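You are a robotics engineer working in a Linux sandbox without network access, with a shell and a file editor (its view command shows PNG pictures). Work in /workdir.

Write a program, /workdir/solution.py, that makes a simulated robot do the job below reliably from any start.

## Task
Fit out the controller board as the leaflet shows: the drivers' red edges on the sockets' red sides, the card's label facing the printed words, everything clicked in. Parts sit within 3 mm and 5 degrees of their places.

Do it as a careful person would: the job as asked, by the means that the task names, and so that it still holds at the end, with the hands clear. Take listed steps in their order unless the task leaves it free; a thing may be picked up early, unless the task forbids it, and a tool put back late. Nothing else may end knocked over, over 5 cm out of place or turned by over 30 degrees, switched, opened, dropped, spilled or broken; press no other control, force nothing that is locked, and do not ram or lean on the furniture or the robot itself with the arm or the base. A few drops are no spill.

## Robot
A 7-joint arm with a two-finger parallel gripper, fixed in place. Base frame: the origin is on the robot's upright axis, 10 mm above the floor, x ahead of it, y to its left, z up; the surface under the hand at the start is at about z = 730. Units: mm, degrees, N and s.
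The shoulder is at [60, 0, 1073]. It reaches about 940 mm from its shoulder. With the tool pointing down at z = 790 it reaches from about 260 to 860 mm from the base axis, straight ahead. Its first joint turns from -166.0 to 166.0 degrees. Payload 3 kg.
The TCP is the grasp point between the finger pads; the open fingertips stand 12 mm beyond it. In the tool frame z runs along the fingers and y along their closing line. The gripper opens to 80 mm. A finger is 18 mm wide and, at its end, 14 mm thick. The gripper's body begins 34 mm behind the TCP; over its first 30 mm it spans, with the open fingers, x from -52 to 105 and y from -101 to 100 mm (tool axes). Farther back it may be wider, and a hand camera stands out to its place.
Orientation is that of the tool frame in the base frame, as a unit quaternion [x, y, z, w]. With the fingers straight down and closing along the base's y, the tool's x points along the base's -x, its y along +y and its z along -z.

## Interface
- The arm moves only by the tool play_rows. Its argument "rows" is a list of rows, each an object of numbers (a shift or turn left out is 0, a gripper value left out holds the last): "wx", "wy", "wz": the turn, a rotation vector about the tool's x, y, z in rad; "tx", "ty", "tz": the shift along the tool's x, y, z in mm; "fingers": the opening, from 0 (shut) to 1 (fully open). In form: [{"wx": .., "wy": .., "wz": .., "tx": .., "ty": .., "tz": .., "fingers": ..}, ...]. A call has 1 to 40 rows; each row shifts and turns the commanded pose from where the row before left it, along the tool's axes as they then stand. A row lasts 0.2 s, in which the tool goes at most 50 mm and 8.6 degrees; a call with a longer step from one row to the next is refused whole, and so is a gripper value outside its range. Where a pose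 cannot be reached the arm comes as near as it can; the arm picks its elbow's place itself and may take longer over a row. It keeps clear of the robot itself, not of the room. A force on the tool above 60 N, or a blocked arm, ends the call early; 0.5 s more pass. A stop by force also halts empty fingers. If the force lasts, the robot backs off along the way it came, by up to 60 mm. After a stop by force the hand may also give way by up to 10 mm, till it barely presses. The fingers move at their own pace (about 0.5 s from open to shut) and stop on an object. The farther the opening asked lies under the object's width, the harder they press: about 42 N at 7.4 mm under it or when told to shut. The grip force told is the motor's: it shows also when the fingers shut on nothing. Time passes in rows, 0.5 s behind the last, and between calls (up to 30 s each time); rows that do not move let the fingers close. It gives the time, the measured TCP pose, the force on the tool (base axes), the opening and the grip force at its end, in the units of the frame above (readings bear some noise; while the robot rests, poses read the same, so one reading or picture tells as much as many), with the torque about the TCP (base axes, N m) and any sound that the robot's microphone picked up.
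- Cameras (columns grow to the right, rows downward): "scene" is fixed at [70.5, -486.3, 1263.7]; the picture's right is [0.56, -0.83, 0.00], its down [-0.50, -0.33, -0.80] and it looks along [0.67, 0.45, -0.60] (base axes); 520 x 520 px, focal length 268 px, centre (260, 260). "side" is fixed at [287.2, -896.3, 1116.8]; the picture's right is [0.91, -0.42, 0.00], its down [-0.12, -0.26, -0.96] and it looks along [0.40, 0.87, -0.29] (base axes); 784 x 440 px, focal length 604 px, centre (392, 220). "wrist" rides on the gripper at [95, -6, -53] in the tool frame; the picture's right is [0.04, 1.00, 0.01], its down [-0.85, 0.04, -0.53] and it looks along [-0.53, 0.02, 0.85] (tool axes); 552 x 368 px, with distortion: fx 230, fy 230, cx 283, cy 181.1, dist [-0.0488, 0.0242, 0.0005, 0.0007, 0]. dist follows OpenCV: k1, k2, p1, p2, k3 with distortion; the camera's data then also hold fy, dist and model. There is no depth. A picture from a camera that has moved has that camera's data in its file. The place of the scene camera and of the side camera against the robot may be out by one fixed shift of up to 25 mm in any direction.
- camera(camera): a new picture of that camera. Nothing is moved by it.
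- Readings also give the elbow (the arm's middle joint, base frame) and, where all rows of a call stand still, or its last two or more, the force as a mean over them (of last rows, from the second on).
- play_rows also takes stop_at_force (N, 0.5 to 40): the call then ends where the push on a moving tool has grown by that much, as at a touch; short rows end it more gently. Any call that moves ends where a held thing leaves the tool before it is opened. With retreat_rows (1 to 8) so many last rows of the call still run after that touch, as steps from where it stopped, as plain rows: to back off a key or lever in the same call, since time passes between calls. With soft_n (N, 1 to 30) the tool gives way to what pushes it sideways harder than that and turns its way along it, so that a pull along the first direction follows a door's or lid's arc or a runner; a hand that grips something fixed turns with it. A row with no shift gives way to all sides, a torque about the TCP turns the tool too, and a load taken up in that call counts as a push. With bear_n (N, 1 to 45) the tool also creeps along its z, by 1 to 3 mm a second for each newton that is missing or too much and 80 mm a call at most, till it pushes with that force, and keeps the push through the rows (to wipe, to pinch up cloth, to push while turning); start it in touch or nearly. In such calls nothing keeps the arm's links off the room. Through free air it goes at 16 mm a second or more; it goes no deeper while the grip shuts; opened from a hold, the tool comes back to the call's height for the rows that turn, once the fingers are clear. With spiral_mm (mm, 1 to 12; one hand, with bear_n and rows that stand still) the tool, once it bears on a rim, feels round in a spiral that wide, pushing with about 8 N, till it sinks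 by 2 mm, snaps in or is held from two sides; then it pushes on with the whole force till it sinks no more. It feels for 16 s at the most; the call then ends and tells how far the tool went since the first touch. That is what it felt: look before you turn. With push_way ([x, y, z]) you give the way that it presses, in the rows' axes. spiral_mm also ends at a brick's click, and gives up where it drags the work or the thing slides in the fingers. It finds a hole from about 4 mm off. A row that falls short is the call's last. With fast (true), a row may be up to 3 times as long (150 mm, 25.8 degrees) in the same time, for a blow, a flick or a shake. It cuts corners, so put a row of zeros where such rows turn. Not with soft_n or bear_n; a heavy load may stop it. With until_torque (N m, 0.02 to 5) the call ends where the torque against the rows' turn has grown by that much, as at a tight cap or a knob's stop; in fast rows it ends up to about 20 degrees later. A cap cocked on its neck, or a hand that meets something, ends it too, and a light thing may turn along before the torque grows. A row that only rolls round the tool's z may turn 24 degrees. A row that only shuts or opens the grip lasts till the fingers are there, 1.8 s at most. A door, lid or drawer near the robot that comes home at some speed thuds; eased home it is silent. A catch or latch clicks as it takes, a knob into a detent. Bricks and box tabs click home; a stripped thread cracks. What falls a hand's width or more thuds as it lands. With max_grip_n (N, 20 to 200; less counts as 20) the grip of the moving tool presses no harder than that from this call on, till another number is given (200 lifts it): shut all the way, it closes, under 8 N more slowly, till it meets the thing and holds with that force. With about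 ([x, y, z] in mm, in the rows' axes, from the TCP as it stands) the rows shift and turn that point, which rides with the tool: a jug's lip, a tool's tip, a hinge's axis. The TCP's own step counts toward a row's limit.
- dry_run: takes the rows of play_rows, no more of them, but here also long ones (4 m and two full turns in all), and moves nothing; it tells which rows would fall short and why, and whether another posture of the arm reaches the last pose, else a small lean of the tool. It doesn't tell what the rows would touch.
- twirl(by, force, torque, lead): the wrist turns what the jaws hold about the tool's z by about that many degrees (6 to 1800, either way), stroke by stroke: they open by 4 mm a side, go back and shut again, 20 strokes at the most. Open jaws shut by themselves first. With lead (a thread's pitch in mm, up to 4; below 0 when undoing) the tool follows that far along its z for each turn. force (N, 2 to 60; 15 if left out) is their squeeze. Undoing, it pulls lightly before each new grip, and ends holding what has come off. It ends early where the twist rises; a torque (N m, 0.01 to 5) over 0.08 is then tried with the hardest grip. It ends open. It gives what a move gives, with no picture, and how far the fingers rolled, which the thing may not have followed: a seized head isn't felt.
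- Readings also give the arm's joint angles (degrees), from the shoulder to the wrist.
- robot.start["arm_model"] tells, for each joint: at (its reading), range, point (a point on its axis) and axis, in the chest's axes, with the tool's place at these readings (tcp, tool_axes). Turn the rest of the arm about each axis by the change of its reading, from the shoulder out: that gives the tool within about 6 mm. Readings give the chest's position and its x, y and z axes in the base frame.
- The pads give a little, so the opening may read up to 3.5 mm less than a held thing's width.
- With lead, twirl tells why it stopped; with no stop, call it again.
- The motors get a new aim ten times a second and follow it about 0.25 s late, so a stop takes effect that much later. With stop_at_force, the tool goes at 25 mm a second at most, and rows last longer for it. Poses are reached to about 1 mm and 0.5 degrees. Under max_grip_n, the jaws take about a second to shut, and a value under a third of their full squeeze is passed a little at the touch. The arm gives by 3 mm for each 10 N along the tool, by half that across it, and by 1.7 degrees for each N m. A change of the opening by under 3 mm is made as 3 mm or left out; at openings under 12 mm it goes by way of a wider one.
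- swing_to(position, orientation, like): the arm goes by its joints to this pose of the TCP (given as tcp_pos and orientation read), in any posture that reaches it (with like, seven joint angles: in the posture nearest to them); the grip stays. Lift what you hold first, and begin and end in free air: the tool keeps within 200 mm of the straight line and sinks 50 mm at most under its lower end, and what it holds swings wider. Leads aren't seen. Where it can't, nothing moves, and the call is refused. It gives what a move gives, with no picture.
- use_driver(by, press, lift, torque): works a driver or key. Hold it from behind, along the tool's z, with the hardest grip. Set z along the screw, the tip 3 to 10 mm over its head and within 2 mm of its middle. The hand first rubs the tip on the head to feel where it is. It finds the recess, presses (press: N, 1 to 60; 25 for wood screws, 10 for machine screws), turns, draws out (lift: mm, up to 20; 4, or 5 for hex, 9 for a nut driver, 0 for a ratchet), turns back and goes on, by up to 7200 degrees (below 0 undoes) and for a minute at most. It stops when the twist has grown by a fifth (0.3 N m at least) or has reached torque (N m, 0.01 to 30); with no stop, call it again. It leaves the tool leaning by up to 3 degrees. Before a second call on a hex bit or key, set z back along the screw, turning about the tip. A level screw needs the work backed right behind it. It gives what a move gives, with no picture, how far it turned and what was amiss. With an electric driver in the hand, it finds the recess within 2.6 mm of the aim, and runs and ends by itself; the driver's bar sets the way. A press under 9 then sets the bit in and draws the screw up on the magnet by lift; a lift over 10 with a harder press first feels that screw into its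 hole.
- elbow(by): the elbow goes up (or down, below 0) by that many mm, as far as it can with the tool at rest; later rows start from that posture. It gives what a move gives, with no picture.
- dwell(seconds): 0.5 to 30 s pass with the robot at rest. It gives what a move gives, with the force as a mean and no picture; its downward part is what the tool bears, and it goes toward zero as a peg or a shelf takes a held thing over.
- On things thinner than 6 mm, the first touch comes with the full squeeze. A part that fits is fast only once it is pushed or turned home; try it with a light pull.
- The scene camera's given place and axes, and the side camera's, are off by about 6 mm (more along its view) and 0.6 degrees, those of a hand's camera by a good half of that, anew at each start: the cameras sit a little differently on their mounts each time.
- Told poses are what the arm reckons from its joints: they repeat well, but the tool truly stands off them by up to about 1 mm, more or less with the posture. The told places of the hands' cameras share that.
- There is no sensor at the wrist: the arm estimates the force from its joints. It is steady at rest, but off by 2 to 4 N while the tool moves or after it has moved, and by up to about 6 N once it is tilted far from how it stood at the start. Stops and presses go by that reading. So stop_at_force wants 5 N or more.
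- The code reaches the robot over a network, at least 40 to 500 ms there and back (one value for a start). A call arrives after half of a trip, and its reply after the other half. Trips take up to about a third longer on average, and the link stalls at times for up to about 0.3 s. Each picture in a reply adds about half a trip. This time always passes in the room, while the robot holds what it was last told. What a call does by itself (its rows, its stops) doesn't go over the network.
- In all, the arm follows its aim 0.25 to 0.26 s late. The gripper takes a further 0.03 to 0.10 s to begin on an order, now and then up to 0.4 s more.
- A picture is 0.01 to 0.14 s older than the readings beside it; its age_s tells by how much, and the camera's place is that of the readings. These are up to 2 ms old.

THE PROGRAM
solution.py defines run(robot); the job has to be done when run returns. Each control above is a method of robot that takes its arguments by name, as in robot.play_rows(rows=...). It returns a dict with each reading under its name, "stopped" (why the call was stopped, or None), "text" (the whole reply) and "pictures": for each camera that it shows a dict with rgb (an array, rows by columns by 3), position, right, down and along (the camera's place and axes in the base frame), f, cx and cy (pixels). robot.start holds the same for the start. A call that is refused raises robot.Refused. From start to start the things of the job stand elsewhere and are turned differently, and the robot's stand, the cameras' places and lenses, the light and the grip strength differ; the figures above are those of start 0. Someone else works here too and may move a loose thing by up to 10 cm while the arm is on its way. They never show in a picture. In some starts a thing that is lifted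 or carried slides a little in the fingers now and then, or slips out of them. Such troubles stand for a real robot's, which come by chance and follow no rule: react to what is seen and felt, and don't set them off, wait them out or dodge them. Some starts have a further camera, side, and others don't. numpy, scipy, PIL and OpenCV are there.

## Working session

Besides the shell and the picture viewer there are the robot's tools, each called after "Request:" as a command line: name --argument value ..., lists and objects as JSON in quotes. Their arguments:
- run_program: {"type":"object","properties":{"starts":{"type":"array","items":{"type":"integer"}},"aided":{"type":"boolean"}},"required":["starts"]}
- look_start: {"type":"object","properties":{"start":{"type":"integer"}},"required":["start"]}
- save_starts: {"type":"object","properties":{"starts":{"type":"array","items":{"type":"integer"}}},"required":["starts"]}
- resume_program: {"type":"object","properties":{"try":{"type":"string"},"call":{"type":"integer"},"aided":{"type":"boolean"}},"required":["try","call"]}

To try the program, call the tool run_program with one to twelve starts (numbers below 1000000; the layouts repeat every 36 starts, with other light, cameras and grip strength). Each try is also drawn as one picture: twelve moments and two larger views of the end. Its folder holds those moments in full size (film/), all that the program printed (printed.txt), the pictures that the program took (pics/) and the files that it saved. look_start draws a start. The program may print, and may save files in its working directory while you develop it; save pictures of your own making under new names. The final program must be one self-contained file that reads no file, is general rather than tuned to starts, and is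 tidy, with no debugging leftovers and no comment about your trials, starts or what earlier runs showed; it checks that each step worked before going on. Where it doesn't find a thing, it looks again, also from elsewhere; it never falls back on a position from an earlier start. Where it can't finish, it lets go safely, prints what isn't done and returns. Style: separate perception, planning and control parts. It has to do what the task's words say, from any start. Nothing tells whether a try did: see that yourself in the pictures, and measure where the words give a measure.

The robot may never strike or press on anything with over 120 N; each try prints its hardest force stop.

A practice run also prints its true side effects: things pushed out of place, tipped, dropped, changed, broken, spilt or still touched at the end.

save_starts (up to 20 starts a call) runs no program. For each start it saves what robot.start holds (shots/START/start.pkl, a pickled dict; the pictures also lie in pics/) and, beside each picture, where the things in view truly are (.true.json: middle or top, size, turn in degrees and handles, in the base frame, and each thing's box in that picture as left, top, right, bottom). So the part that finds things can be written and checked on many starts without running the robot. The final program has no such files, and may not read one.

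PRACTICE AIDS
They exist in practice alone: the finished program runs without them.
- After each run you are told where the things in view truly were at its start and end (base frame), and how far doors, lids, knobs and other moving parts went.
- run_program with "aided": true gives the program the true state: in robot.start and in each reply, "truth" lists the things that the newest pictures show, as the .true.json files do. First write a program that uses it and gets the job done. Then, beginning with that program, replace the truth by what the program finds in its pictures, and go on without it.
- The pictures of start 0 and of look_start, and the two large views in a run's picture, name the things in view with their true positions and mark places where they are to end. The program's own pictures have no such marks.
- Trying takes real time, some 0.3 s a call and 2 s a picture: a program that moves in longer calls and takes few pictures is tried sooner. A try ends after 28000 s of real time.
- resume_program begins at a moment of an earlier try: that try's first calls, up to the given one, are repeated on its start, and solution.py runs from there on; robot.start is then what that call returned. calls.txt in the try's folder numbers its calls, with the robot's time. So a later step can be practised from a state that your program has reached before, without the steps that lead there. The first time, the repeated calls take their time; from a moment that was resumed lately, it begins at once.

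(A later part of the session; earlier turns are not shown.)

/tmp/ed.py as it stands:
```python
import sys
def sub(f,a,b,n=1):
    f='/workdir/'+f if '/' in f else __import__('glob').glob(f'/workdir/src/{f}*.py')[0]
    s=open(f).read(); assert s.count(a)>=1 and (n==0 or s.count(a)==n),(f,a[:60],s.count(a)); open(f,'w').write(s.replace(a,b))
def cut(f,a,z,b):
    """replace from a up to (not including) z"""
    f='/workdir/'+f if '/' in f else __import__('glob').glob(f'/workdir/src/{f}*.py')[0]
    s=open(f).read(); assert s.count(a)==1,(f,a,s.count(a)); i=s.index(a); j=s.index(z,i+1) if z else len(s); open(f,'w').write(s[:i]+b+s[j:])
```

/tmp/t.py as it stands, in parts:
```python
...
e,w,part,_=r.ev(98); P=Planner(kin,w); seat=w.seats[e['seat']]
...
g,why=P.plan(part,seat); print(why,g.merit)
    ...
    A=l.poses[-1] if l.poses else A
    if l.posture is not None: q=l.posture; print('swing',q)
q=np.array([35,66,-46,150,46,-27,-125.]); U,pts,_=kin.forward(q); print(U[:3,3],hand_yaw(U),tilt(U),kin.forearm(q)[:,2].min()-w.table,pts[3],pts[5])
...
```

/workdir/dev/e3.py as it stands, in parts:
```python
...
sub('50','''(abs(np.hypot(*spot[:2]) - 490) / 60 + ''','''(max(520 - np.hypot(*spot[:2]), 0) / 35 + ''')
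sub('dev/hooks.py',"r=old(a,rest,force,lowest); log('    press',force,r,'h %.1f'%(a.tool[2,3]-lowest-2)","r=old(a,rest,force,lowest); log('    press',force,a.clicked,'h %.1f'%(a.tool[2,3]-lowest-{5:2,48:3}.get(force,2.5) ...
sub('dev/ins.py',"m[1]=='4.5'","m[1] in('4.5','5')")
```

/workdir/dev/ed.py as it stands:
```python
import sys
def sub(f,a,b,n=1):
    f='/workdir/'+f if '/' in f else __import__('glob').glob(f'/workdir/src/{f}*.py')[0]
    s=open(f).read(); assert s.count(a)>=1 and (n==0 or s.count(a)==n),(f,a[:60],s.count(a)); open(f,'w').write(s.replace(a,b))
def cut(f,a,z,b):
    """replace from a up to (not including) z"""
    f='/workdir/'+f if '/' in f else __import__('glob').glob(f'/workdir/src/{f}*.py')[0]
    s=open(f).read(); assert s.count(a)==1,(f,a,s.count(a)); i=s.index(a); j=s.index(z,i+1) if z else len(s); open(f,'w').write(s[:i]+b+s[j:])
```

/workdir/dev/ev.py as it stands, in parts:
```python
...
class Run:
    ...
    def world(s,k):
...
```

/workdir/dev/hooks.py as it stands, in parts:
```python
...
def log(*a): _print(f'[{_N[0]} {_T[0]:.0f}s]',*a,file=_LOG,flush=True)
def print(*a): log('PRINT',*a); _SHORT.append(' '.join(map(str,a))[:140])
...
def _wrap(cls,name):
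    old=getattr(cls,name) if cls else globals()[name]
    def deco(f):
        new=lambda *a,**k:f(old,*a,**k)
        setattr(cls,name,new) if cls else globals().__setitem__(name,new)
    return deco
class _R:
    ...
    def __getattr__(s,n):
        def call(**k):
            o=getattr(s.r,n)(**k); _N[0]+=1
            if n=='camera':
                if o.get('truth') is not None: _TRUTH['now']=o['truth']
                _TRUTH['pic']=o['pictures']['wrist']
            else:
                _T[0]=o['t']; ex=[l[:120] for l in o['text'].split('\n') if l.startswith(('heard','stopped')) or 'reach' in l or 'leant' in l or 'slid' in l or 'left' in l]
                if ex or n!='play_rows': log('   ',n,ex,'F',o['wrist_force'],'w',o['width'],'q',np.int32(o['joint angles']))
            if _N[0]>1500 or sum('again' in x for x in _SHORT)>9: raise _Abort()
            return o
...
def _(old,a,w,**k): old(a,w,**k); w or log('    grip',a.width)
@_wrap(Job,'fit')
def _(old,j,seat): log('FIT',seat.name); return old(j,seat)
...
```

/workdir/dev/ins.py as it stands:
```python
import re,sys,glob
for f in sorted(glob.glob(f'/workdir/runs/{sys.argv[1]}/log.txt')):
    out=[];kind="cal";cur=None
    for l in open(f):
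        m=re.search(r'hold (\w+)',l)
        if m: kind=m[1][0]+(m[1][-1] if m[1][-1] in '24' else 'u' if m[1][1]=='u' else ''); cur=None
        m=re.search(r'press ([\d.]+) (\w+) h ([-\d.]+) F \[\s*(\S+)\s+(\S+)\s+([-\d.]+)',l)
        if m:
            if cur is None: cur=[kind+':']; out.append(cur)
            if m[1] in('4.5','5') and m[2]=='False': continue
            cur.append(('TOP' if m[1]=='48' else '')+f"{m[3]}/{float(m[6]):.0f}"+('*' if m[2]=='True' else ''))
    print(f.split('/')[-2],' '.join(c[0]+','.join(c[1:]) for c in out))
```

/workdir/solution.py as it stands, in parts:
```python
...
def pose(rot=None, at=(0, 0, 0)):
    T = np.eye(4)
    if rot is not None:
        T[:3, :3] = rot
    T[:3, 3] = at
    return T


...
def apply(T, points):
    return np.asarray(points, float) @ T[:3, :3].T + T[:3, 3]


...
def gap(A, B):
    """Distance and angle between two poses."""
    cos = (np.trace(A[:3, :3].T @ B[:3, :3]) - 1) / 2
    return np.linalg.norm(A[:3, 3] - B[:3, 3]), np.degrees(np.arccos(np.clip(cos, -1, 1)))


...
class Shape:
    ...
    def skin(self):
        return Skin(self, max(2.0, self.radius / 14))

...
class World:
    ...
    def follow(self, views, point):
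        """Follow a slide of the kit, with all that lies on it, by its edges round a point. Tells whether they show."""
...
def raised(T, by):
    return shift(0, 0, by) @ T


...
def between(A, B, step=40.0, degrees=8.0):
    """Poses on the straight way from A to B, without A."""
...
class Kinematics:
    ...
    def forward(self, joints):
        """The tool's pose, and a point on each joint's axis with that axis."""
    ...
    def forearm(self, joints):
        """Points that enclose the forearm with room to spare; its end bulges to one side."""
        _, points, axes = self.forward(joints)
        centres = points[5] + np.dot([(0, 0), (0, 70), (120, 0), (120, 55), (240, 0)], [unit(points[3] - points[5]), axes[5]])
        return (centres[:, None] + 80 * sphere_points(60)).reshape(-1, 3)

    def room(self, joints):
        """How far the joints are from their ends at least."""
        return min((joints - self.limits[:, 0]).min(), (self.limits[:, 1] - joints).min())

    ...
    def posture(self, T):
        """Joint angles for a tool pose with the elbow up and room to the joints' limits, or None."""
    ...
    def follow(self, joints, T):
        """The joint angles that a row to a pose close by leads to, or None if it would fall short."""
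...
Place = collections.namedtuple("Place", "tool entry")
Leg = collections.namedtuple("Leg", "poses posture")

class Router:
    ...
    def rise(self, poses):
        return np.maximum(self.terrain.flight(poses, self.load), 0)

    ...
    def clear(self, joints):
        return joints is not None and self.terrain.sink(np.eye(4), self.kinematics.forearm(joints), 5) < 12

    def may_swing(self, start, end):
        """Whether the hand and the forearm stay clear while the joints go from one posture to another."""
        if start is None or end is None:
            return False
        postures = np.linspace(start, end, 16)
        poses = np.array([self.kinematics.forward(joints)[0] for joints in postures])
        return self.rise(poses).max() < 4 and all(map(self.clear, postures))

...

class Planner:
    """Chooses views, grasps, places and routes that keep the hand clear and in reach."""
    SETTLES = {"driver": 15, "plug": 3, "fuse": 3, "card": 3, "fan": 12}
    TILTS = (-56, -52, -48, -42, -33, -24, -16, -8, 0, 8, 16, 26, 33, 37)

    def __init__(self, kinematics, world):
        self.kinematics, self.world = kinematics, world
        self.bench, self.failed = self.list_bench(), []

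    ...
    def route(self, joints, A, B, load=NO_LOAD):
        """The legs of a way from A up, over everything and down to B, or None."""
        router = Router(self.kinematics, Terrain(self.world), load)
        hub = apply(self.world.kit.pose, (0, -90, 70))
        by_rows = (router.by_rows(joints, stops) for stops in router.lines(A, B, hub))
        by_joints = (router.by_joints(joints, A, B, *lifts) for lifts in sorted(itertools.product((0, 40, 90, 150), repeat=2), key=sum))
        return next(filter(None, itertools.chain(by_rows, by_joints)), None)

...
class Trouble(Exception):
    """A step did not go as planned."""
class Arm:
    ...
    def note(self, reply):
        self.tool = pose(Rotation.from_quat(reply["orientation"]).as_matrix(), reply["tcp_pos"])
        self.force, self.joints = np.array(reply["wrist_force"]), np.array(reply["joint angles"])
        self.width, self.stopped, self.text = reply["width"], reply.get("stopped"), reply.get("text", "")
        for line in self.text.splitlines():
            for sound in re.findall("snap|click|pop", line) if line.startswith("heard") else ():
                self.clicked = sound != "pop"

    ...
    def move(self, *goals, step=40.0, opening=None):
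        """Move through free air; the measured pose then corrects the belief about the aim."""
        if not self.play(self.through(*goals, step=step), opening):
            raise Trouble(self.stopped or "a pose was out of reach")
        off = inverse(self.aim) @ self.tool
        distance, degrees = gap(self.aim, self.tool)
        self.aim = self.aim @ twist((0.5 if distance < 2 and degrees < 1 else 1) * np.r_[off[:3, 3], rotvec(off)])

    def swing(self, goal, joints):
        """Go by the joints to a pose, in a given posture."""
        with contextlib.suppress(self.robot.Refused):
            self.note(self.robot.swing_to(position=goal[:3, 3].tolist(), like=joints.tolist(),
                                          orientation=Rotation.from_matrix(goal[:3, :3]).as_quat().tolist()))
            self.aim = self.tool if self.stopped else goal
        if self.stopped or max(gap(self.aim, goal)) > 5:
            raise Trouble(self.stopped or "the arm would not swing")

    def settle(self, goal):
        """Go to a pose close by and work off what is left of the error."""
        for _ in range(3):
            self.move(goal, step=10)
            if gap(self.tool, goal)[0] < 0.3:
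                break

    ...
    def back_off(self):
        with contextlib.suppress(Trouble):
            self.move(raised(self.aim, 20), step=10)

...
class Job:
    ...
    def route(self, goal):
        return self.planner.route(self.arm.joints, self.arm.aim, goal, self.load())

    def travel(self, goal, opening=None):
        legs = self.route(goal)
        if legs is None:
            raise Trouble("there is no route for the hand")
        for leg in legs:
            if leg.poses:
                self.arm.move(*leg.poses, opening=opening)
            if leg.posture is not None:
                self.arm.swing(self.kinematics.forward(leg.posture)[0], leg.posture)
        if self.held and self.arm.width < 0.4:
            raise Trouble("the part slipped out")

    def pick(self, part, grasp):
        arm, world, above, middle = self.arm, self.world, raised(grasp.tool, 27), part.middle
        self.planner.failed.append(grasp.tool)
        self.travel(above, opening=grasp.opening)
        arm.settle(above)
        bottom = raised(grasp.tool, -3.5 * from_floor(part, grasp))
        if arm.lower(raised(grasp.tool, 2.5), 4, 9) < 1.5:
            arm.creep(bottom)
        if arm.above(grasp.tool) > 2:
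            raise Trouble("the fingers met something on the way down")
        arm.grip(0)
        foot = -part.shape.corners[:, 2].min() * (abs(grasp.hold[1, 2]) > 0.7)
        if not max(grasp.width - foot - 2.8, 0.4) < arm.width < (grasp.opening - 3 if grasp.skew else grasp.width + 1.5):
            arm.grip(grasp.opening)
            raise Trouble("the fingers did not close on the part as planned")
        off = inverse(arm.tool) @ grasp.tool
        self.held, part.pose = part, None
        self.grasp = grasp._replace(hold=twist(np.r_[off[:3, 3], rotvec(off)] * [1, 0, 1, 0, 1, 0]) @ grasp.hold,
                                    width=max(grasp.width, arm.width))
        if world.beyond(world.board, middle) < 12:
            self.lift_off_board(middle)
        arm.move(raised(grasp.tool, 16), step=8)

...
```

```bash
cd /workdir/dev; cat > /tmp/e.py <<'E'
from ed import *
cut('50','    def may_swing(self, start, end):','class Planner:','''    def swings(self, start, end):
        """The legs by the joints from one posture to another, or None if the hand or the forearm would not stay clear."""
        if start is None or end is None:
            return None
        postures = np.linspace(start, end, 16)
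        poses = np.array([self.kinematics.forward(joints)[0] for joints in postures])
        if self.rise(poses).max() > 4 or not all(map(self.clear, postures)):
            return None
        return [Leg([], joints) for joints in np.linspace(start, end, 2 + int(np.abs(end - start).max() / 50))[1:]]

    def righting(self, joints, T):
        """The legs that set a drifted posture right at or above a pose, or None."""
        for lift in (0, 30, 80) if self.rise(T) < 1 else ():
            drifted, fresh = self.kinematics.follow(joints, raised(T, lift)), self.kinematics.posture(raised(T, lift))
            if drifted is None or fresh is None or np.abs(fresh - drifted).max() < 18:
                break
            swings = self.swings(drifted, fresh)
            if swings:
                return [Leg([raised(T, lift)], drifted), *swings]
        return None

    def by_rows(self, joints, stops):
        """The legs along a chain of poses, short ones where the wrist is nearly straight. None if the arm can't follow."""
        kinematics, legs, poses = self.kinematics, [], []
        for T in (T for pair in zip(stops, stops[1:]) for T in between(*pair)):
            joints = kinematics.follow(joints, T)
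            if not self.clear(joints):
                return None
            poses.append(T)
            strained = abs(joints[2]) > 38 or joints[5] < 10 or kinematics.room(joints) < 14
            righting = self.righting(joints, T) if strained else None
            if righting:
                legs += [Leg(poses + righting[0].poses, righting[0].joints), *righting[1:]]
                joints, poses = righting[-1].joints, [T]
            elif joints[5] < 20 and len(poses) > 4:
                legs, poses = [*legs, Leg(poses, joints)], [T]
        lower = kinematics.follow(joints, raised(stops[-1], -25))
        return [*legs, Leg(poses, joints)] if self.clear(lower) and kinematics.room(lower) > 6 else None

    def by_joints(self, joints, A, B, lift_a, lift_b):
        """The legs of a way up from A, by the joints to above B and down, or None."""
        over_a, over_b = raised(A, self.rise(A) + lift_a), raised(B, self.rise(B) + lift_b)
        start = self.kinematics.follow(joints, over_a) if gap(A, over_a)[0] > 1 else joints
        swings = self.swings(start, self.kinematics.posture(over_b))
        end = self.kinematics.follow(swings[-1].joints, B) if swings else None
        return [Leg([over_a], start), *swings, Leg([over_b, B], end)] if self.clear(end) else None


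''')
sub('50','Leg = collections.namedtuple("Leg", "poses posture")','Leg = collections.namedtuple("Leg", "poses joints")  # without poses, a swing to the joint angles')
cut('60','    def swing(self, goal, joints):','    def settle','''    def swing(self, goal, joints):
        """Go by the joints to a pose, in a given posture. If that is refused, rise a little instead."""
        try:
            self.note(self.robot.swing_to(position=goal[:3, 3].tolist(), like=joints.tolist(),
                                          orientation=Rotation.from_matrix(goal[:3, :3]).as_quat().tolist()))
        except self.robot.Refused:
            self.back_off()
            return False
        self.aim = self.tool if self.stopped else goal
        if self.stopped:
            raise Trouble(self.stopped)
        return True

''')
cut('70','    def travel(self, goal, opening=None):','    def pick(self','''    def travel(self, goal, opening=None):
        """Take the hand to a pose. The route is planned anew wherever the arm's posture is not the one foreseen."""
        for _ in range(6):
            legs = self.route(goal)
            if legs is None:
                break
            if all(self.go(leg, opening) for leg in legs):
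                return
        raise Trouble("there is no route for the hand")

    def go(self, leg, opening):
        """Go one leg of a route. Tells whether it ended as foreseen."""
        if leg.poses:
            self.arm.move(*leg.poses, opening=opening)
        elif not self.arm.swing(self.kinematics.forward(leg.joints)[0], leg.joints):
            return False
        if self.held and self.arm.width < 0.4:
            raise Trouble("the part slipped out")
        return np.abs(self.arm.joints - leg.joints).max() < 25

''')
sub('dev/hooks.py','''@_wrap(Job,'fit')''','''@_wrap(Job,'go')
def _(old,j,leg,o):
    r=old(j,leg,o); q=j.arm.joints; fz=j.kinematics.forearm(q)[:,2].min()-j.world.table
    _D.setdefault('legs',[]).append((len(leg.poses),q,leg.joints,fz,_N[0]))
    if not r or fz<25: log('    LEG',len(leg.poses),r,np.int32(q),np.int32(leg.joints),'fore %.0f'%fz)
    return r
@_wrap(Arm,'swing')
def _(old,a,*x):
    r=old(a,*x); r or log('    REFUSED swing'); return r
@_wrap(Job,'fit')''')
sub('dev/hooks.py',"if ex or n!='play_rows': log","if ex: log")
E
PYTHONPATH=. python /tmp/e.py; cd ..; cat src/*.py dev/hooks.py > solution.py; cd dev; cat lib.py | head -12; sed -i 's/if l.posture is not None: q=l.posture/if not l.poses: q=l.joints/' /tmp/t.py; cat >> /tmp/t.py <<'E'
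print('====')
q=np.array([7,26,-34,148,2,-14,-148.]); A=kin.forward(q)[0]
for l in P.route(q,A,raised(T,14),apply(g.hold,part.shape.skin.points[::5])): U=kin.forward(l.joints)[0]; print(len(l.poses),l.joints,U[:3,3],'fore %.0f'%(kin.forearm(l.joints)[:,2].min()-w.table))
E
./py /tmp/t.py | sed -n '/====/,$p'
```

```text
import glob,sys,pickle,time,json
sys.path.insert(0,'/workdir/dev')
_src=''.join(open(f).read() for f in sorted(glob.glob('/workdir/src/*.py')))
open('/tmp/all.py','w').write(_src)
exec(compile(_src,'/tmp/all.py','exec'))
np.set_printoptions(precision=2,suppress=True,linewidth=200)
from mont import mont
from truths import things
RUNS=sorted(glob.glob('/workdir/runs/02[01]_start*/data.pkl'),key=lambda f:int(f.split('start')[1].split('/')[0]))
def load(f):
    d=pickle.load(open(f,'rb')); d['n']=int(f.split('start')[1].split('/')[0])
    for e in d['data']:
====
4 [  -2.   22.  -27.  146.   -2.   -4. -148.] [ 493. -270.  826.] fore 156
0 [  -7.   21.  -28.  144.  -29.   -4. -126.] [ 493. -270.  826.] fore 157
8 [ -36.   18.    1.  140.  -19.   16. -122.] [ 473. -281.  823.] fore 191
4 [ -8.  14. -32. 145. -55.   9. -87.] [ 446. -299.  853.] fore 195
0 [-37.  12.  -4. 143. -66.  14. -79.] [ 446. -299.  853.] fore 200
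8 [ -22.   27.  -12.  143. -121.   52.   -7.] [ 380. -346.  783.] fore 127
```

Request:
run_program --starts '[33,41,42,43,44,45,46,47,48,49,50,51]' --aided true

```text
start 33: the program ran to its end; ended at 1361 s after 835 calls; force stops 0; side effects: none; picture: runs/035_start33/film.png
truly, at the start (base frame, mm): stepper driver middle [481.0, -184.0, 754.0], turned 58.0 degrees; stepper driver middle [547.0, 43.0, 754.0], turned 103.0 degrees; stepper driver middle [474.0, -91.0, 753.0], turned 163.0 degrees; stepper driver middle [737.0, -86.0, 750.0], turned -23.0 degrees; stepper driver middle [692.0, -252.0, 759.0], turned 31.0 degrees; red fuse middle [501.0, -502.0, 750.0], turned -83.0 degrees; yellow fuse middle [631.0, -508.0, 754.0], turned 69.0 degrees; memory card middle [524.0, -524.0, 767.0], turned 87.0 degrees; two-way terminal plug middle [700.0, -483.0, 758.0], turned -158.0 degrees; four-way terminal plug middle [522.0, -393.0, 758.0], turned 55.0 degrees; fan bracket middle [659.0, -59.0, 768.0], turned -85.0 degrees; controller board middle [575.0, -266.0, 774.0], turned -87.0 degrees; controller kit board middle [597.0, -264.0, 753.0], turned -87.0 degrees
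truly, at the end (base frame, mm): stepper driver middle [597.0, -221.0, 774.0], turned -87.0 degrees; stepper driver middle [601.0, -288.0, 774.0], turned -87.0 degrees; stepper driver middle [598.0, -243.0, 774.0], turned -87.0 degrees; stepper driver middle [602.0, -311.0, 774.0], turned -88.0 degrees; stepper driver middle [599.0, -266.0, 774.0], turned -87.0 degrees; red fuse middle [547.0, -205.0, 772.0], turned 93.0 degrees; yellow fuse middle [549.0, -235.0, 772.0], turned 93.0 degrees; memory card middle [551.0, -268.0, 776.0], turned -87.0 degrees; two-way terminal plug middle [552.0, -299.0, 772.0], turned 93.0 degrees; four-way terminal plug middle [554.0, -330.0, 772.0], turned 93.0 degrees; fan bracket middle [599.0, -266.0, 796.0], turned -87.0 degrees; controller board middle [577.0, -267.0, 774.0], turned -87.0 degrees; controller kit board middle [599.0, -266.0, 753.0], turned -87.0 degrees; controller leaflet middle [883.0, -390.0, 876.0], turned -81.0 degrees
All parts are clicked in. [sim 1360s real 1361s cpu 103s calls 835 pics 131 rss 238]

start 41: the program ran to its end; ended at 1599 s after 1012 calls; force stops 0; side effects: none; picture: runs/035_start41/film.png
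truly, at the start (base frame, mm): stepper driver middle [567.0, -52.0, 744.0], turned 38.0 degrees; stepper driver middle [459.0, -279.0, 744.0], turned -163.0 degrees; stepper driver middle [562.0, -169.0, 748.0], turned 166.0 degrees; stepper driver middle [731.0, -345.0, 740.0], turned -127.0 degrees; stepper driver middle [651.0, -388.0, 748.0], turned 52.0 degrees; red fuse middle [459.0, -606.0, 736.0], turned 119.0 degrees; yellow fuse middle [457.0, -233.0, 736.0], turned -94.0 degrees; memory card middle [531.0, -580.0, 757.0], turned 81.0 degrees; two-way terminal plug middle [704.0, -487.0, 744.0], turned 77.0 degrees; four-way terminal plug middle [491.0, -526.0, 748.0], turned 98.0 degrees; fan bracket middle [640.0, -158.0, 758.0], turned 112.0 degrees; controller board middle [566.0, -356.0, 764.0], turned -92.0 degrees; controller kit board middle [588.0, -357.0, 742.0], turned -92.0 degrees; yellow towel middle [662.0, 134.0, 758.0], its own corners [[696.0, 233.0, 742.0], [593.0, 156.0, 734.0], [631.0, 14.0, 736.0], [713.0, 180.0, 749.0]], 20% lying open
truly, at the end (base frame, mm): stepper driver middle [588.0, -404.0, 764.0], turned -92.0 degrees; stepper driver middle [591.0, -315.0, 764.0], turned -92.0 degrees; stepper driver middle [590.0, -359.0, 764.0], turned -92.0 degrees; stepper driver middle [589.0, -381.0, 764.0], turned -92.0 degrees; stepper driver middle [590.0, -337.0, 764.0], turned -91.0 degrees; red fuse middle [544.0, -295.0, 762.0], turned 88.0 degrees; yellow fuse middle [543.0, -325.0, 762.0], turned 88.0 degrees; memory card middle [542.0, -358.0, 766.0], turned -91.0 degrees; two-way terminal plug middle [541.0, -388.0, 762.0], turned 88.0 degrees; four-way terminal plug middle [540.0, -419.0, 762.0], turned -91.0 degrees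; fan bracket middle [590.0, -359.0, 785.0], turned 89.0 degrees; controller board middle [568.0, -359.0, 764.0], turned -92.0 degrees; controller kit board middle [590.0, -359.0, 742.0], turned -92.0 degrees; controller leaflet middle [851.0, -412.0, 866.0], turned -90.0 degrees
driver 1: part slipped out | driver 4: part slipped out | red fuse: fingers met something on way down | two-way plug: part slipped out | four-way plug: part slipped out | All parts are clicked in. [sim 1599s real 1561s cpu 138s calls 1012 pics 167 rss 249]

start 42: the program ran to its end; ended at 1464 s after 895 calls; force stops 1, the hardest at 60 N; side effects: none; picture: runs/035_start42/film.png
truly, at the start (base frame, mm): stepper driver middle [274.0, 464.0, 746.0], turned -98.0 degrees; stepper driver middle [293.0, 618.0, 755.0], turned -147.0 degrees; stepper driver middle [332.0, 570.0, 755.0], turned 52.0 degrees; stepper driver middle [520.0, 556.0, 755.0], turned 111.0 degrees; stepper driver middle [494.0, 636.0, 751.0], turned -17.0 degrees; red fuse middle [522.0, 327.0, 751.0], turned 73.0 degrees; yellow fuse middle [735.0, 392.0, 751.0], turned -61.0 degrees; memory card middle [622.0, 273.0, 764.0], turned 122.0 degrees; two-way terminal plug middle [384.0, 558.0, 755.0], turned 165.0 degrees; four-way terminal plug middle [717.0, 300.0, 755.0], turned 145.0 degrees; fan bracket middle [372.0, 658.0, 765.0], turned 151.0 degrees; controller board middle [474.0, 454.0, 771.0], turned -39.0 degrees; yellow towel middle [141.0, 826.0, 764.0], its own corners [[83.0, 913.0, 748.0], [81.0, 784.0, 740.0], [218.0, 730.0, 742.0], [135.0, 895.0, 755.0]], 20% lying open
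truly, at the end (base frame, mm): stepper driver middle [454.0, 503.0, 772.0], turned -39.0 degrees; stepper driver middle [508.0, 458.0, 772.0], turned -40.0 degrees; stepper driver middle [472.0, 488.0, 772.0], turned -39.0 degrees; stepper driver middle [490.0, 473.0, 772.0], turned -39.0 degrees; stepper driver middle [527.0, 443.0, 772.0], turned -39.0 degrees; red fuse middle [406.0, 476.0, 769.0], turned 141.0 degrees; yellow fuse middle [431.0, 456.0, 769.0], turned 141.0 degrees; memory card middle [458.0, 433.0, 773.0], turned -40.0 degrees; two-way terminal plug middle [482.0, 413.0, 770.0], turned 141.0 degrees; four-way terminal plug middle [508.0, 393.0, 769.0], turned 141.0 degrees; fan bracket middle [490.0, 473.0, 794.0], turned 141.0 degrees; controller board middle [475.0, 455.0, 771.0], turned -39.0 degrees; controller kit board middle [490.0, 473.0, 749.0], turned -39.0 degrees; controller leaflet middle [760.0, 567.0, 872.0], turned -43.0 degrees
driver 5: there is no route for hand | All parts are clicked in. [sim 1464s real 1396s cpu 113s calls 895 pics 139 rss 248]

start 43: the program ran to its end; ended at 1667 s after 1005 calls; force stops 0; side effects: none; picture: runs/035_start43/film.png
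truly, at the start (base frame, mm): stepper driver middle [366.0, 588.0, 741.0], turned -10.0 degrees; stepper driver middle [538.0, 660.0, 741.0], turned -161.0 degrees; stepper driver middle [389.0, 497.0, 750.0], turned 39.0 degrees; stepper driver middle [465.0, 532.0, 750.0], turned -86.0 degrees; stepper driver middle [508.0, 490.0, 750.0], turned 174.0 degrees; red fuse middle [683.0, 184.0, 745.0], turned 127.0 degrees; yellow fuse middle [781.0, 193.0, 745.0], turned 126.0 degrees; memory card middle [719.0, 182.0, 758.0], turned 132.0 degrees; two-way terminal plug middle [691.0, 417.0, 749.0], turned 106.0 degrees; four-way terminal plug middle [735.0, 219.0, 749.0], turned 121.0 degrees; fan bracket middle [506.0, 569.0, 759.0], turned 136.0 degrees
truly, at the end (base frame, mm): stepper driver middle [627.0, 384.0, 766.0], turned -44.0 degrees; stepper driver middle [644.0, 368.0, 766.0], turned -44.0 degrees; stepper driver middle [594.0, 416.0, 766.0], turned -45.0 degrees; stepper driver middle [611.0, 400.0, 766.0], turned -44.0 degrees; stepper driver middle [578.0, 432.0, 766.0], turned -44.0 degrees; red fuse middle [530.0, 409.0, 764.0], turned 136.0 degrees; yellow fuse middle [552.0, 388.0, 764.0], turned 136.0 degrees; memory card middle [576.0, 364.0, 767.0], turned -44.0 degrees; two-way terminal plug middle [598.0, 343.0, 764.0], turned 136.0 degrees; four-way terminal plug middle [622.0, 320.0, 765.0], turned -44.0 degrees; fan bracket middle [611.0, 400.0, 788.0], turned 136.0 degrees; controller board middle [595.0, 383.0, 765.0], turned -44.0 degrees; controller kit board middle [611.0, 399.0, 743.0], turned -44.0 degrees; controller leaflet middle [885.0, 507.0, 867.0], turned -48.0 degrees
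driver 3: part slipped out | driver 3: part slipped out | fan: part slipped out | All parts are clicked in. [sim 1667s real 1617s cpu 125s calls 1005 pics 154 rss 254]

start 44: the program ran to its end; ended at 1662 s after 838 calls; force stops 0; side effects: none; picture: runs/035_start44/film.png
truly, at the start (base frame, mm): stepper driver middle [458.0, -89.0, 750.0], turned 149.0 degrees; stepper driver middle [509.0, -9.0, 755.0], turned -172.0 degrees; stepper driver middle [605.0, 45.0, 755.0], turned -156.0 degrees; stepper driver middle [752.0, -80.0, 750.0], turned 86.0 degrees; stepper driver middle [712.0, -149.0, 748.0], turned -8.0 degrees; red fuse middle [627.0, -460.0, 750.0], turned -103.0 degrees; yellow fuse middle [519.0, -463.0, 750.0], turned 92.0 degrees; memory card middle [483.0, -489.0, 763.0], turned 80.0 degrees; two-way terminal plug middle [642.0, -285.0, 754.0], turned 121.0 degrees; four-way terminal plug middle [451.0, -360.0, 748.0], turned -105.0 degrees; fan bracket middle [654.0, -47.0, 764.0], turned -95.0 degrees; yellow towel middle [681.0, 254.0, 764.0], its own corners [[720.0, 351.0, 747.0], [612.0, 280.0, 740.0], [643.0, 136.0, 742.0], [734.0, 297.0, 755.0]], 20% lying open; controller board middle [556.0, -230.0, 770.0], turned -95.0 degrees; controller kit board middle [579.0, -232.0, 748.0], turned -95.0 degrees
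truly, at the end (base frame, mm): stepper driver middle [586.0, -187.0, 770.0], turned -95.0 degrees; stepper driver middle [584.0, -210.0, 770.0], turned -96.0 degrees; stepper driver middle [579.0, -256.0, 770.0], turned -96.0 degrees; stepper driver middle [577.0, -278.0, 770.0], turned -96.0 degrees; stepper driver middle [581.0, -233.0, 770.0], turned -96.0 degrees; red fuse middle [538.0, -164.0, 769.0], turned 84.0 degrees; yellow fuse middle [535.0, -194.0, 768.0], turned 84.0 degrees; memory card middle [532.0, -228.0, 773.0], turned -96.0 degrees; two-way terminal plug middle [529.0, -258.0, 769.0], turned -95.0 degrees; four-way terminal plug middle [526.0, -291.0, 768.0], turned 85.0 degrees; fan bracket middle [581.0, -233.0, 793.0], turned 84.0 degrees; controller board middle [559.0, -231.0, 770.0], turned -96.0 degrees; controller kit board middle [582.0, -233.0, 748.0], turned -96.0 degrees; controller leaflet middle [823.0, -421.0, 872.0], turned -89.0 degrees
All parts are clicked in. [sim 1662s real 1488s cpu 104s calls 838 pics 129 rss 246]

start 45: the program ran to its end; ended at 1544 s after 983 calls; force stops 0; side effects: none; picture: runs/035_start45/film.png
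truly, at the start (base frame, mm): stepper driver middle [537.0, 560.0, 761.0], turned -34.0 degrees; stepper driver middle [591.0, 562.0, 761.0], turned 93.0 degrees; stepper driver middle [504.0, 500.0, 761.0], turned 174.0 degrees; stepper driver middle [714.0, 475.0, 752.0], turned -39.0 degrees; stepper driver middle [604.0, 444.0, 761.0], turned -92.0 degrees; red fuse middle [511.0, 67.0, 751.0], turned -88.0 degrees; yellow fuse middle [482.0, 323.0, 747.0], turned 160.0 degrees; memory card middle [542.0, 9.0, 769.0], turned 85.0 degrees; two-way terminal plug middle [682.0, 117.0, 760.0], turned -43.0 degrees; four-way terminal plug middle [681.0, 66.0, 760.0], turned -146.0 degrees; fan bracket middle [648.0, 479.0, 770.0], turned 95.0 degrees
truly, at the end (base frame, mm): stepper driver middle [608.0, 281.0, 777.0], turned -85.0 degrees; stepper driver middle [610.0, 258.0, 777.0], turned -85.0 degrees; stepper driver middle [604.0, 328.0, 777.0], turned -85.0 degrees; stepper driver middle [612.0, 235.0, 777.0], turned -85.0 degrees; stepper driver middle [606.0, 304.0, 777.0], turned -84.0 degrees; red fuse middle [552.0, 343.0, 775.0], turned -85.0 degrees; yellow fuse middle [554.0, 312.0, 775.0], turned -85.0 degrees; memory card middle [558.0, 277.0, 779.0], turned -85.0 degrees; two-way terminal plug middle [560.0, 246.0, 775.0], turned -85.0 degrees; four-way terminal plug middle [563.0, 213.0, 775.0], turned -85.0 degrees; fan bracket middle [608.0, 281.0, 800.0], turned 95.0 degrees; controller board middle [585.0, 279.0, 777.0], turned -85.0 degrees; controller kit board middle [608.0, 281.0, 754.0], turned -85.0 degrees; controller leaflet middle [849.0, 177.0, 878.0], turned -84.0 degrees
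driver 2: part slipped out | red fuse: there is no route for hand | All parts are clicked in. [sim 1544s real 1527s cpu 134s calls 983 pics 156 rss 250]

start 46: the program ran to its end; ended at 1697 s after 933 calls; force stops 1, the hardest at 60 N; side effects: none; picture: runs/035_start46/film.png
truly, at the start (base frame, mm): stepper driver middle [817.0, 237.0, 744.0], turned -32.0 degrees; stepper driver middle [654.0, 122.0, 751.0], turned 41.0 degrees; stepper driver middle [586.0, -126.0, 746.0], turned 113.0 degrees; stepper driver middle [853.0, 155.0, 746.0], turned -34.0 degrees; stepper driver middle [806.0, 5.0, 751.0], turned -97.0 degrees; red fuse middle [731.0, -259.0, 746.0], turned -12.0 degrees; yellow fuse middle [793.0, -255.0, 746.0], turned 169.0 degrees; memory card middle [630.0, -260.0, 759.0], turned 94.0 degrees; two-way terminal plug middle [742.0, -197.0, 750.0], turned -110.0 degrees; four-way terminal plug middle [671.0, -139.0, 750.0], turned 60.0 degrees; fan bracket middle [754.0, 189.0, 760.0], turned -87.0 degrees
truly, at the end (base frame, mm): stepper driver middle [710.0, -56.0, 767.0], turned -87.0 degrees; stepper driver middle [706.0, 14.0, 767.0], turned -87.0 degrees; stepper driver middle [705.0, 37.0, 767.0], turned -87.0 degrees; stepper driver middle [709.0, -33.0, 767.0], turned -87.0 degrees; stepper driver middle [707.0, -9.0, 767.0], turned -87.0 degrees; red fuse middle [653.0, 54.0, 765.0], turned 93.0 degrees; yellow fuse middle [655.0, 23.0, 766.0], turned 93.0 degrees; memory card middle [657.0, -12.0, 769.0], turned -87.0 degrees; two-way terminal plug middle [658.0, -44.0, 765.0], turned 93.0 degrees; four-way terminal plug middle [660.0, -77.0, 765.0], turned 93.0 degrees; fan bracket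 middle [707.0, -9.0, 790.0], turned 93.0 degrees; controller board middle [684.0, -11.0, 767.0], turned -87.0 degrees; controller kit board middle [707.0, -9.0, 744.0], turned -87.0 degrees; controller leaflet middle [964.0, -147.0, 868.0], turned -83.0 degrees
driver 4: part slipped out | red fuse: part slipped out | search | red fuse: part slipped out | All parts are clicked in. [sim 1697s real 1593s cpu 132s calls 933 pics 161 rss 265]

start 47: the program ran to its end; ended at 1576 s after 847 calls; force stops 0; side effects: none; picture: runs/035_start47/film.png
truly, at the start (base frame, mm): stepper driver middle [507.0, -21.0, 749.0], turned -105.0 degrees; stepper driver middle [556.0, 68.0, 744.0], turned -88.0 degrees; stepper driver middle [514.0, -356.0, 744.0], turned 160.0 degrees; stepper driver middle [761.0, 7.0, 741.0], turned 65.0 degrees; stepper driver middle [716.0, -96.0, 745.0], turned -136.0 degrees; red fuse middle [678.0, -466.0, 745.0], turned 177.0 degrees; yellow fuse middle [574.0, -386.0, 745.0], turned -85.0 degrees; memory card middle [552.0, -473.0, 757.0], turned 112.0 degrees; two-way terminal plug middle [693.0, -254.0, 749.0], turned -102.0 degrees; four-way terminal plug middle [592.0, -358.0, 749.0], turned -9.0 degrees; fan bracket middle [654.0, 1.0, 758.0], turned 112.0 degrees; controller board middle [594.0, -219.0, 764.0], turned -85.0 degrees; controller kit board middle [616.0, -218.0, 743.0], turned -85.0 degrees
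truly, at the end (base frame, mm): stepper driver middle [615.0, -195.0, 765.0], turned -85.0 degrees; stepper driver middle [618.0, -240.0, 765.0], turned -85.0 degrees; stepper driver middle [613.0, -173.0, 765.0], turned -86.0 degrees; stepper driver middle [620.0, -262.0, 765.0], turned -85.0 degrees; stepper driver middle [617.0, -218.0, 765.0], turned -85.0 degrees; red fuse middle [563.0, -159.0, 763.0], turned 95.0 degrees; yellow fuse middle [566.0, -188.0, 763.0], turned -85.0 degrees; memory card middle [568.0, -221.0, 766.0], turned -86.0 degrees; two-way terminal plug middle [571.0, -251.0, 763.0], turned -86.0 degrees; four-way terminal plug middle [573.0, -283.0, 763.0], turned -85.0 degrees; fan bracket middle [617.0, -218.0, 786.0], turned 95.0 degrees; controller board middle [594.0, -219.0, 764.0], turned -85.0 degrees; controller kit board middle [617.0, -218.0, 743.0], turned -85.0 degrees; controller leaflet middle [898.0, -313.0, 867.0], turned -82.0 degrees
fan: part slipped out | All parts are clicked in. [sim 1576s real 1490s cpu 112s calls 847 pics 139 rss 251]

start 48: the program ran to its end; ended at 1408 s after 799 calls; force stops 1, the hardest at 60 N; side effects: none; picture: runs/035_start48/film.png
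truly, at the start (base frame, mm): stepper driver middle [468.0, 436.0, 761.0], turned 146.0 degrees; stepper driver middle [409.0, 413.0, 761.0], turned 121.0 degrees; stepper driver middle [401.0, 480.0, 761.0], turned -152.0 degrees; stepper driver middle [647.0, 413.0, 761.0], turned 173.0 degrees; stepper driver middle [750.0, 299.0, 761.0], turned 39.0 degrees; red fuse middle [538.0, 275.0, 756.0], turned 23.0 degrees; yellow fuse middle [700.0, 186.0, 756.0], turned 121.0 degrees; memory card middle [776.0, 98.0, 770.0], turned 142.0 degrees; two-way terminal plug middle [789.0, 307.0, 760.0], turned -94.0 degrees; four-way terminal plug middle [818.0, 74.0, 760.0], turned -112.0 degrees; fan bracket middle [548.0, 499.0, 771.0], turned -46.0 degrees; yellow towel middle [339.0, 707.0, 770.0], its own corners [[292.0, 801.0, 753.0], [275.0, 673.0, 746.0], [405.0, 602.0, 748.0], [342.0, 776.0, 760.0]], 20% lying open
truly, at the end (base frame, mm): stepper driver middle [644.0, 316.0, 777.0], turned -46.0 degrees; stepper driver middle [628.0, 333.0, 777.0], turned -46.0 degrees; stepper driver middle [677.0, 282.0, 777.0], turned -46.0 degrees; stepper driver middle [661.0, 299.0, 777.0], turned -46.0 degrees; stepper driver middle [611.0, 350.0, 777.0], turned -45.0 degrees; red fuse middle [560.0, 328.0, 775.0], turned 134.0 degrees; yellow fuse middle [582.0, 305.0, 775.0], turned 134.0 degrees; memory card middle [607.0, 280.0, 780.0], turned -46.0 degrees; two-way terminal plug middle [629.0, 257.0, 776.0], turned 134.0 degrees; four-way terminal plug middle [653.0, 233.0, 776.0], turned 134.0 degrees; fan bracket middle [644.0, 316.0, 800.0], turned -46.0 degrees; controller board middle [627.0, 299.0, 777.0], turned -46.0 degrees; controller kit board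 middle [644.0, 315.0, 754.0], turned -46.0 degrees; controller leaflet middle [958.0, 322.0, 877.0], turned -45.0 degrees
truly, parts that move: brown spares box right front ear turns from 90 (shut) to 0 (open) degrees: -0 at the start, -0 to -0 on the way, -0 at the end
search | All parts are clicked in. [sim 1408s real 1335s cpu 114s calls 799 pics 137 rss 267]

start 49: the program ran to its end; ended at 1449 s after 965 calls; force stops 0; side effects: none; picture: runs/035_start49/film.png
truly, at the start (base frame, mm): stepper driver middle [549.0, 63.0, 757.0], turned 7.0 degrees; stepper driver middle [536.0, 171.0, 749.0], turned -12.0 degrees; stepper driver middle [520.0, 8.0, 757.0], turned -173.0 degrees; stepper driver middle [692.0, -35.0, 754.0], turned 153.0 degrees; stepper driver middle [684.0, -175.0, 754.0], turned 83.0 degrees; red fuse middle [550.0, -290.0, 749.0], turned 173.0 degrees; yellow fuse middle [730.0, -367.0, 749.0], turned 166.0 degrees; memory card middle [572.0, -396.0, 762.0], turned 86.0 degrees; two-way terminal plug middle [638.0, -313.0, 754.0], turned 159.0 degrees; four-way terminal plug middle [708.0, -416.0, 749.0], turned 2.0 degrees; fan bracket middle [650.0, 75.0, 763.0], turned -83.0 degrees; yellow towel middle [612.0, 376.0, 763.0], its own corners [[630.0, 479.0, 746.0], [540.0, 388.0, 739.0], [600.0, 253.0, 741.0], [655.0, 430.0, 754.0]], 20% lying open
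truly, at the end (base frame, mm): stepper driver middle [624.0, -147.0, 769.0], turned -82.0 degrees; stepper driver middle [626.0, -169.0, 769.0], turned -83.0 degrees; stepper driver middle [618.0, -101.0, 769.0], turned -82.0 degrees; stepper driver middle [621.0, -124.0, 769.0], turned -83.0 degrees; stepper driver middle [615.0, -79.0, 769.0], turned -82.0 degrees; red fuse middle [564.0, -66.0, 767.0], turned 97.0 degrees; yellow fuse middle [567.0, -96.0, 767.0], turned 97.0 degrees; memory card middle [572.0, -130.0, 771.0], turned -83.0 degrees; two-way terminal plug middle [576.0, -160.0, 769.0], turned -83.0 degrees; four-way terminal plug middle [580.0, -193.0, 767.0], turned 97.0 degrees; fan bracket middle [621.0, -124.0, 792.0], turned -83.0 degrees; controller board middle [598.0, -127.0, 769.0], turned -83.0 degrees; controller kit board middle [621.0, -123.0, 747.0], turned -83.0 degrees; controller leaflet middle [905.0, -212.0, 871.0], turned -74.0 degrees
search | All parts are clicked in. [sim 1449s real 1402s cpu 144s calls 965 pics 167 rss 328]

start 50: the program ran to its end; ended at 1448 s after 800 calls; force stops 0; side effects: none; picture: runs/035_start50/film.png
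truly, at the start (base frame, mm): stepper driver middle [686.0, 387.0, 755.0], turned -105.0 degrees; stepper driver middle [565.0, 295.0, 753.0], turned 177.0 degrees; stepper driver middle [571.0, 248.0, 754.0], turned -176.0 degrees; stepper driver middle [652.0, 216.0, 759.0], turned -149.0 degrees; stepper driver middle [773.0, 119.0, 759.0], turned -172.0 degrees; red fuse middle [770.0, -144.0, 755.0], turned -90.0 degrees; yellow fuse middle [560.0, 175.0, 746.0], turned 99.0 degrees; memory card middle [609.0, -161.0, 767.0], turned 106.0 degrees; two-way terminal plug middle [649.0, 262.0, 759.0], turned 124.0 degrees; four-way terminal plug middle [583.0, -84.0, 759.0], turned 152.0 degrees; fan bracket middle [738.0, 282.0, 768.0], turned -90.0 degrees; controller board middle [660.0, 97.0, 774.0], turned -90.0 degrees; controller kit board middle [683.0, 97.0, 753.0], turned -90.0 degrees
truly, at the end (base frame, mm): stepper driver middle [692.0, 51.0, 774.0], turned -90.0 degrees; stepper driver middle [692.0, 96.0, 774.0], turned -90.0 degrees; stepper driver middle [692.0, 140.0, 774.0], turned -90.0 degrees; stepper driver middle [692.0, 118.0, 774.0], turned -90.0 degrees; stepper driver middle [692.0, 74.0, 774.0], turned -90.0 degrees; red fuse middle [644.0, 158.0, 772.0], turned 90.0 degrees; yellow fuse middle [644.0, 129.0, 772.0], turned 90.0 degrees; memory card middle [644.0, 96.0, 776.0], turned -90.0 degrees; two-way terminal plug middle [644.0, 66.0, 773.0], turned -90.0 degrees; four-way terminal plug middle [644.0, 34.0, 772.0], turned 90.0 degrees; fan bracket middle [692.0, 96.0, 796.0], turned -90.0 degrees; controller board middle [670.0, 96.0, 774.0], turned -90.0 degrees; controller kit board middle [693.0, 96.0, 753.0], turned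 -90.0 degrees; controller leaflet middle [971.0, 13.0, 877.0], turned -95.0 degrees
All parts are clicked in. [sim 1448s real 1414s cpu 113s calls 800 pics 134 rss 244]

start 51: the program ran to its end; ended at 1436 s after 862 calls; force stops 0; side effects: none; picture: runs/035_start51/film.png
truly, at the start (base frame, mm): stepper driver middle [369.0, 568.0, 762.0], turned 9.0 degrees; stepper driver middle [374.0, 370.0, 753.0], turned -126.0 degrees; stepper driver middle [332.0, 449.0, 753.0], turned 98.0 degrees; stepper driver middle [450.0, 524.0, 762.0], turned -23.0 degrees; stepper driver middle [549.0, 610.0, 753.0], turned 43.0 degrees; red fuse middle [813.0, 259.0, 757.0], turned -20.0 degrees; yellow fuse middle [673.0, 162.0, 749.0], turned 140.0 degrees; memory card middle [732.0, 184.0, 770.0], turned 140.0 degrees; two-way terminal plug middle [705.0, 455.0, 757.0], turned 118.0 degrees; four-way terminal plug middle [611.0, 213.0, 757.0], turned -113.0 degrees; fan bracket middle [469.0, 580.0, 771.0], turned 146.0 degrees
truly, at the end (base frame, mm): stepper driver middle [602.0, 377.0, 778.0], turned -41.0 degrees; stepper driver middle [551.0, 421.0, 778.0], turned -40.0 degrees; stepper driver middle [568.0, 406.0, 778.0], turned -40.0 degrees; stepper driver middle [585.0, 391.0, 778.0], turned -40.0 degrees; stepper driver middle [619.0, 362.0, 778.0], turned -41.0 degrees; red fuse middle [504.0, 396.0, 776.0], turned 140.0 degrees; yellow fuse middle [527.0, 376.0, 776.0], turned 140.0 degrees; memory card middle [553.0, 354.0, 779.0], turned -40.0 degrees; two-way terminal plug middle [576.0, 334.0, 776.0], turned 140.0 degrees; four-way terminal plug middle [600.0, 314.0, 776.0], turned -40.0 degrees; fan bracket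 middle [585.0, 391.0, 800.0], turned -40.0 degrees; controller board middle [570.0, 374.0, 777.0], turned -40.0 degrees; controller kit board middle [584.0, 391.0, 756.0], turned -40.0 degrees; controller leaflet middle [817.0, 528.0, 879.0], turned -43.0 degrees
All parts are clicked in. [sim 1436s real 1430s cpu 112s calls 862 pics 141 rss 242]
```

```bash
cd /workdir/dev; python ins.py '035_*' | cut -c5-420; n=$(grep -n "FIT the four-way" ../runs/035_start49/log.txt | cut -d: -f1); W=200 ./lg 035_start49 $((n-14)) $n
```

```text
start33 cal: d:2.3/24,1.0/41* d:2.3/21,1.1/41* d:2.1/25,0.8/41* d:1.5/3*,1.5/3* d:2.1/22,0.9/37* fu:4.5/22,0.5/25* fu:3.9/24,0.5/30* c:0.5/1*,1.5/1*,1.5/1* p2:1.4/14*,1.4/14* p4:4.6/24,0.5/33* f:1.0/14*,1.0/14*
start41 cal: d:2.3/21,1.2/30* d:1.5/15*,1.5/15* d:1.2/14*,1.2/14* d:1.7/15*,1.7/15* d:1.5/17*,1.5/17* fu:7.8/21 fu:8.3/23 fu:5.0/23,2.1/24* fu:4.7/22,1.2/25* c:1.5/13*,1.5/13* p2:0.9/4*,1.9/4*,1.9/4* p4:2.0/5*,2.0/5* f:3.1/6*,4.1/6*,4.1/6*
start42 cal: d:1.2/14*,1.2/14* d:1.9/21,1.1/24* d:2.0/23,1.0/29* d:2.0/22,1.4/24* d:1.0/15*,1.0/15* fu:0.7/14*,0.7/14* fu:0.9/12*,0.9/12* c:1.3/6*,1.3/6* p2:0.8/6*,0.8/6* p4:1.1/17*,1.1/17* f:1.4/11*,1.4/11*
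start43 cal: d:1.2/22*,1.2/22* d:2.2/23,1.3/27* d:2.1/21,1.0/26* d:2.1/22,1.2/31* d:2.2/24,0.9/32* fu:4.0/23,1.1/20* fu:5.9/22,1.0/31* c:0.8/6*,0.8/6* p2:0.3/3*,1.3/3*,1.3/3* p4:2.4/6*,2.4/6* f:1.6/17*,1.6/17*
start44 cal: d:1.2/16*,1.2/16* d:1.2/16*,1.2/16* d:1.1/14*,1.1/14* d:1.1/15*,1.1/15* d:1.3/17*,1.3/17* fu:1.0/4*,1.0/4* fu:1.2/7*,1.2/7* c:2.0/6*,2.0/6* p2:2.0/4*,2.0/4* p4:1.3/4*,1.3/4* f:2.2/25,1.1/35*
start45 cal: d:1.7/23,0.6/32* d:1.8/24,0.8/39* d:2.2/22,1.1/40* d:1.1/23*,1.1/23* d:2.1/24,0.9/32* fu:1.5/5*,1.5/5* fu:0.7/14*,0.7/14* c:-0.3/4*,0.7/4*,0.7/4* p2:0.4/16*,0.4/16* p4:4.8/24,0.7/20* f:2.2/22,1.0/34*
start46 cal: d:-0.2/23*,-0.2/23* d:-0.5/20*,-0.5/20* d:-0.5/21*,-0.5/21* d:1.1/16*,1.1/16* d:1.2/12*,1.2/12* fu:-0.0/5*,-0.0/5* fu:0.9/4*,1.9/4*,1.9/4* c:0.2/7*,0.2/7* p2:1.9/9*,1.9/9* p4:4.8/23,-1.1/3* f:1.2/16*,1.2/16*
start47 cal: d:0.9/11*,0.9/11* d:3.0/11*,3.0/11* d:2.4/13*,2.4/13* d:1.5/21,1.0/23* d:2.8/12*,2.8/12* fu:1.5/8*,1.5/8* fu:1.0/12*,1.0/12* c:1.2/6*,1.2/6* p2:1.9/5*,1.9/5* p4:6.7/23,0.5/19* f:1.3/16*,1.3/16*
start48 cal: d:1.4/8*,1.4/8* d:1.0/10*,1.0/10* d:1.1/11*,1.1/11* d:1.2/7*,1.2/7* d:1.1/12*,1.1/12* fu:1.0/9*,1.0/9* fu:1.1/19*,1.1/19* c:2.0/6*,2.0/6* p2:1.4/6*,1.4/6* p4:1.6/4*,1.6/4* f:1.3/10*,1.3/10*
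start49 cal: d:0.4/1*,1.4/1*,1.4/1* d:0.5/6*,1.5/6*,1.5/6* d:1.6/10*,1.6/10* d:1.0/4*,2.0/4*,2.0/4* d:1.6/6*,1.6/6* fu:1.7/10*,1.7/10* fu:1.4/9*,1.4/9* c:1.3/5*,1.3/5* p2:2.6/5*,2.6/5* p4:0.7/3*,1.7/3*,1.7/3* f:2.2/22,1.2/29*
start50 cal: d:1.3/10*,1.3/10* d:1.3/21*,1.3/21* d:1.3/22*,1.3/22* d:1.1/19*,1.1/19* d:1.3/17*,1.3/17* fu:0.3/15*,0.3/15* fu:0.6/13*,0.6/13* c:0.8/12*,0.8/12* p2:2.0/6*,2.0/6* p4:1.5/8*,1.5/8* f:1.5/14*,1.5/14*
start51 cal: d:1.2/10*,1.2/10* d:1.5/14*,1.5/14* d:0.3/8*,1.3/8*,1.3/8* d:1.3/14*,1.3/14* d:0.2/6*,1.2/6*,1.2/6* fu:1.3/11*,1.3/11* fu:1.0/12*,1.0/12* c:1.3/9*,1.3/9* p2:1.5/7*,1.5/7* p4:8.6/22 p4:8.3/22 p4:7.4/22,1.6/28* f:1.2/12*,1.2/12*
[805 1213s] plan plug2 ev 113 seat tilt -0 yaw 7 m 1.00 bite 1.00 w 12.0 open 23.0 0.0s
[815 1227s] creep 0.1 xy [-0.5 0.1] tilt -0 F [ 2.3 -0.9 0.3]
[816 1228s] grip 11.6
[822 1237s] follow [145, 146] True [-0.1 -0.8] 0.07 sc 0.19 sh 0.76
[822 1237s] hold plug2 ev 114 v [145, 146] [0. 0. 0.] T [0.3 0.8 0.2] tilt 0 
[828 1244s] touch r7 F [1.7, 1.0, 2.0] w 11.6 q [-47 32 27 126 -30 27 -92]
[828 1244s] lower 8.2 xy [ 0.5 -0.3] tilt 0 F [1.7 1. 2. ]
[829 1246s] press 5 False h 7.2 F [-2. 0.5 5.4]
[832 1250s] play_rows ['heard: snap'] F [2.3, 2.3, 5.8] w 11.6 q [-46 32 26 126 -31 27 -92]
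[832 1250s] press 21 True h 2.6 F [0. 1.6 4.6]
[832 1250s] press 50 True h 2.6 F [0. 1.6 4.6]
[839 1258s] follow [147, 148] True [-0.5 -0.9] -0.05 sc 0.15 sh 0.72
[839 1258s] refine plug2 ev 115 v [147, 148] at [ 30.4 -26.7 22.1] tilt 1 m 1.40 c 0.24 p 0.43 e 0.73 free T [-0.5 -0.1 0.2] tilt 1
[839 1258s] off [ 0. -0. 1.8] 0.8
[839 1258s] FIT the four-way plug
```

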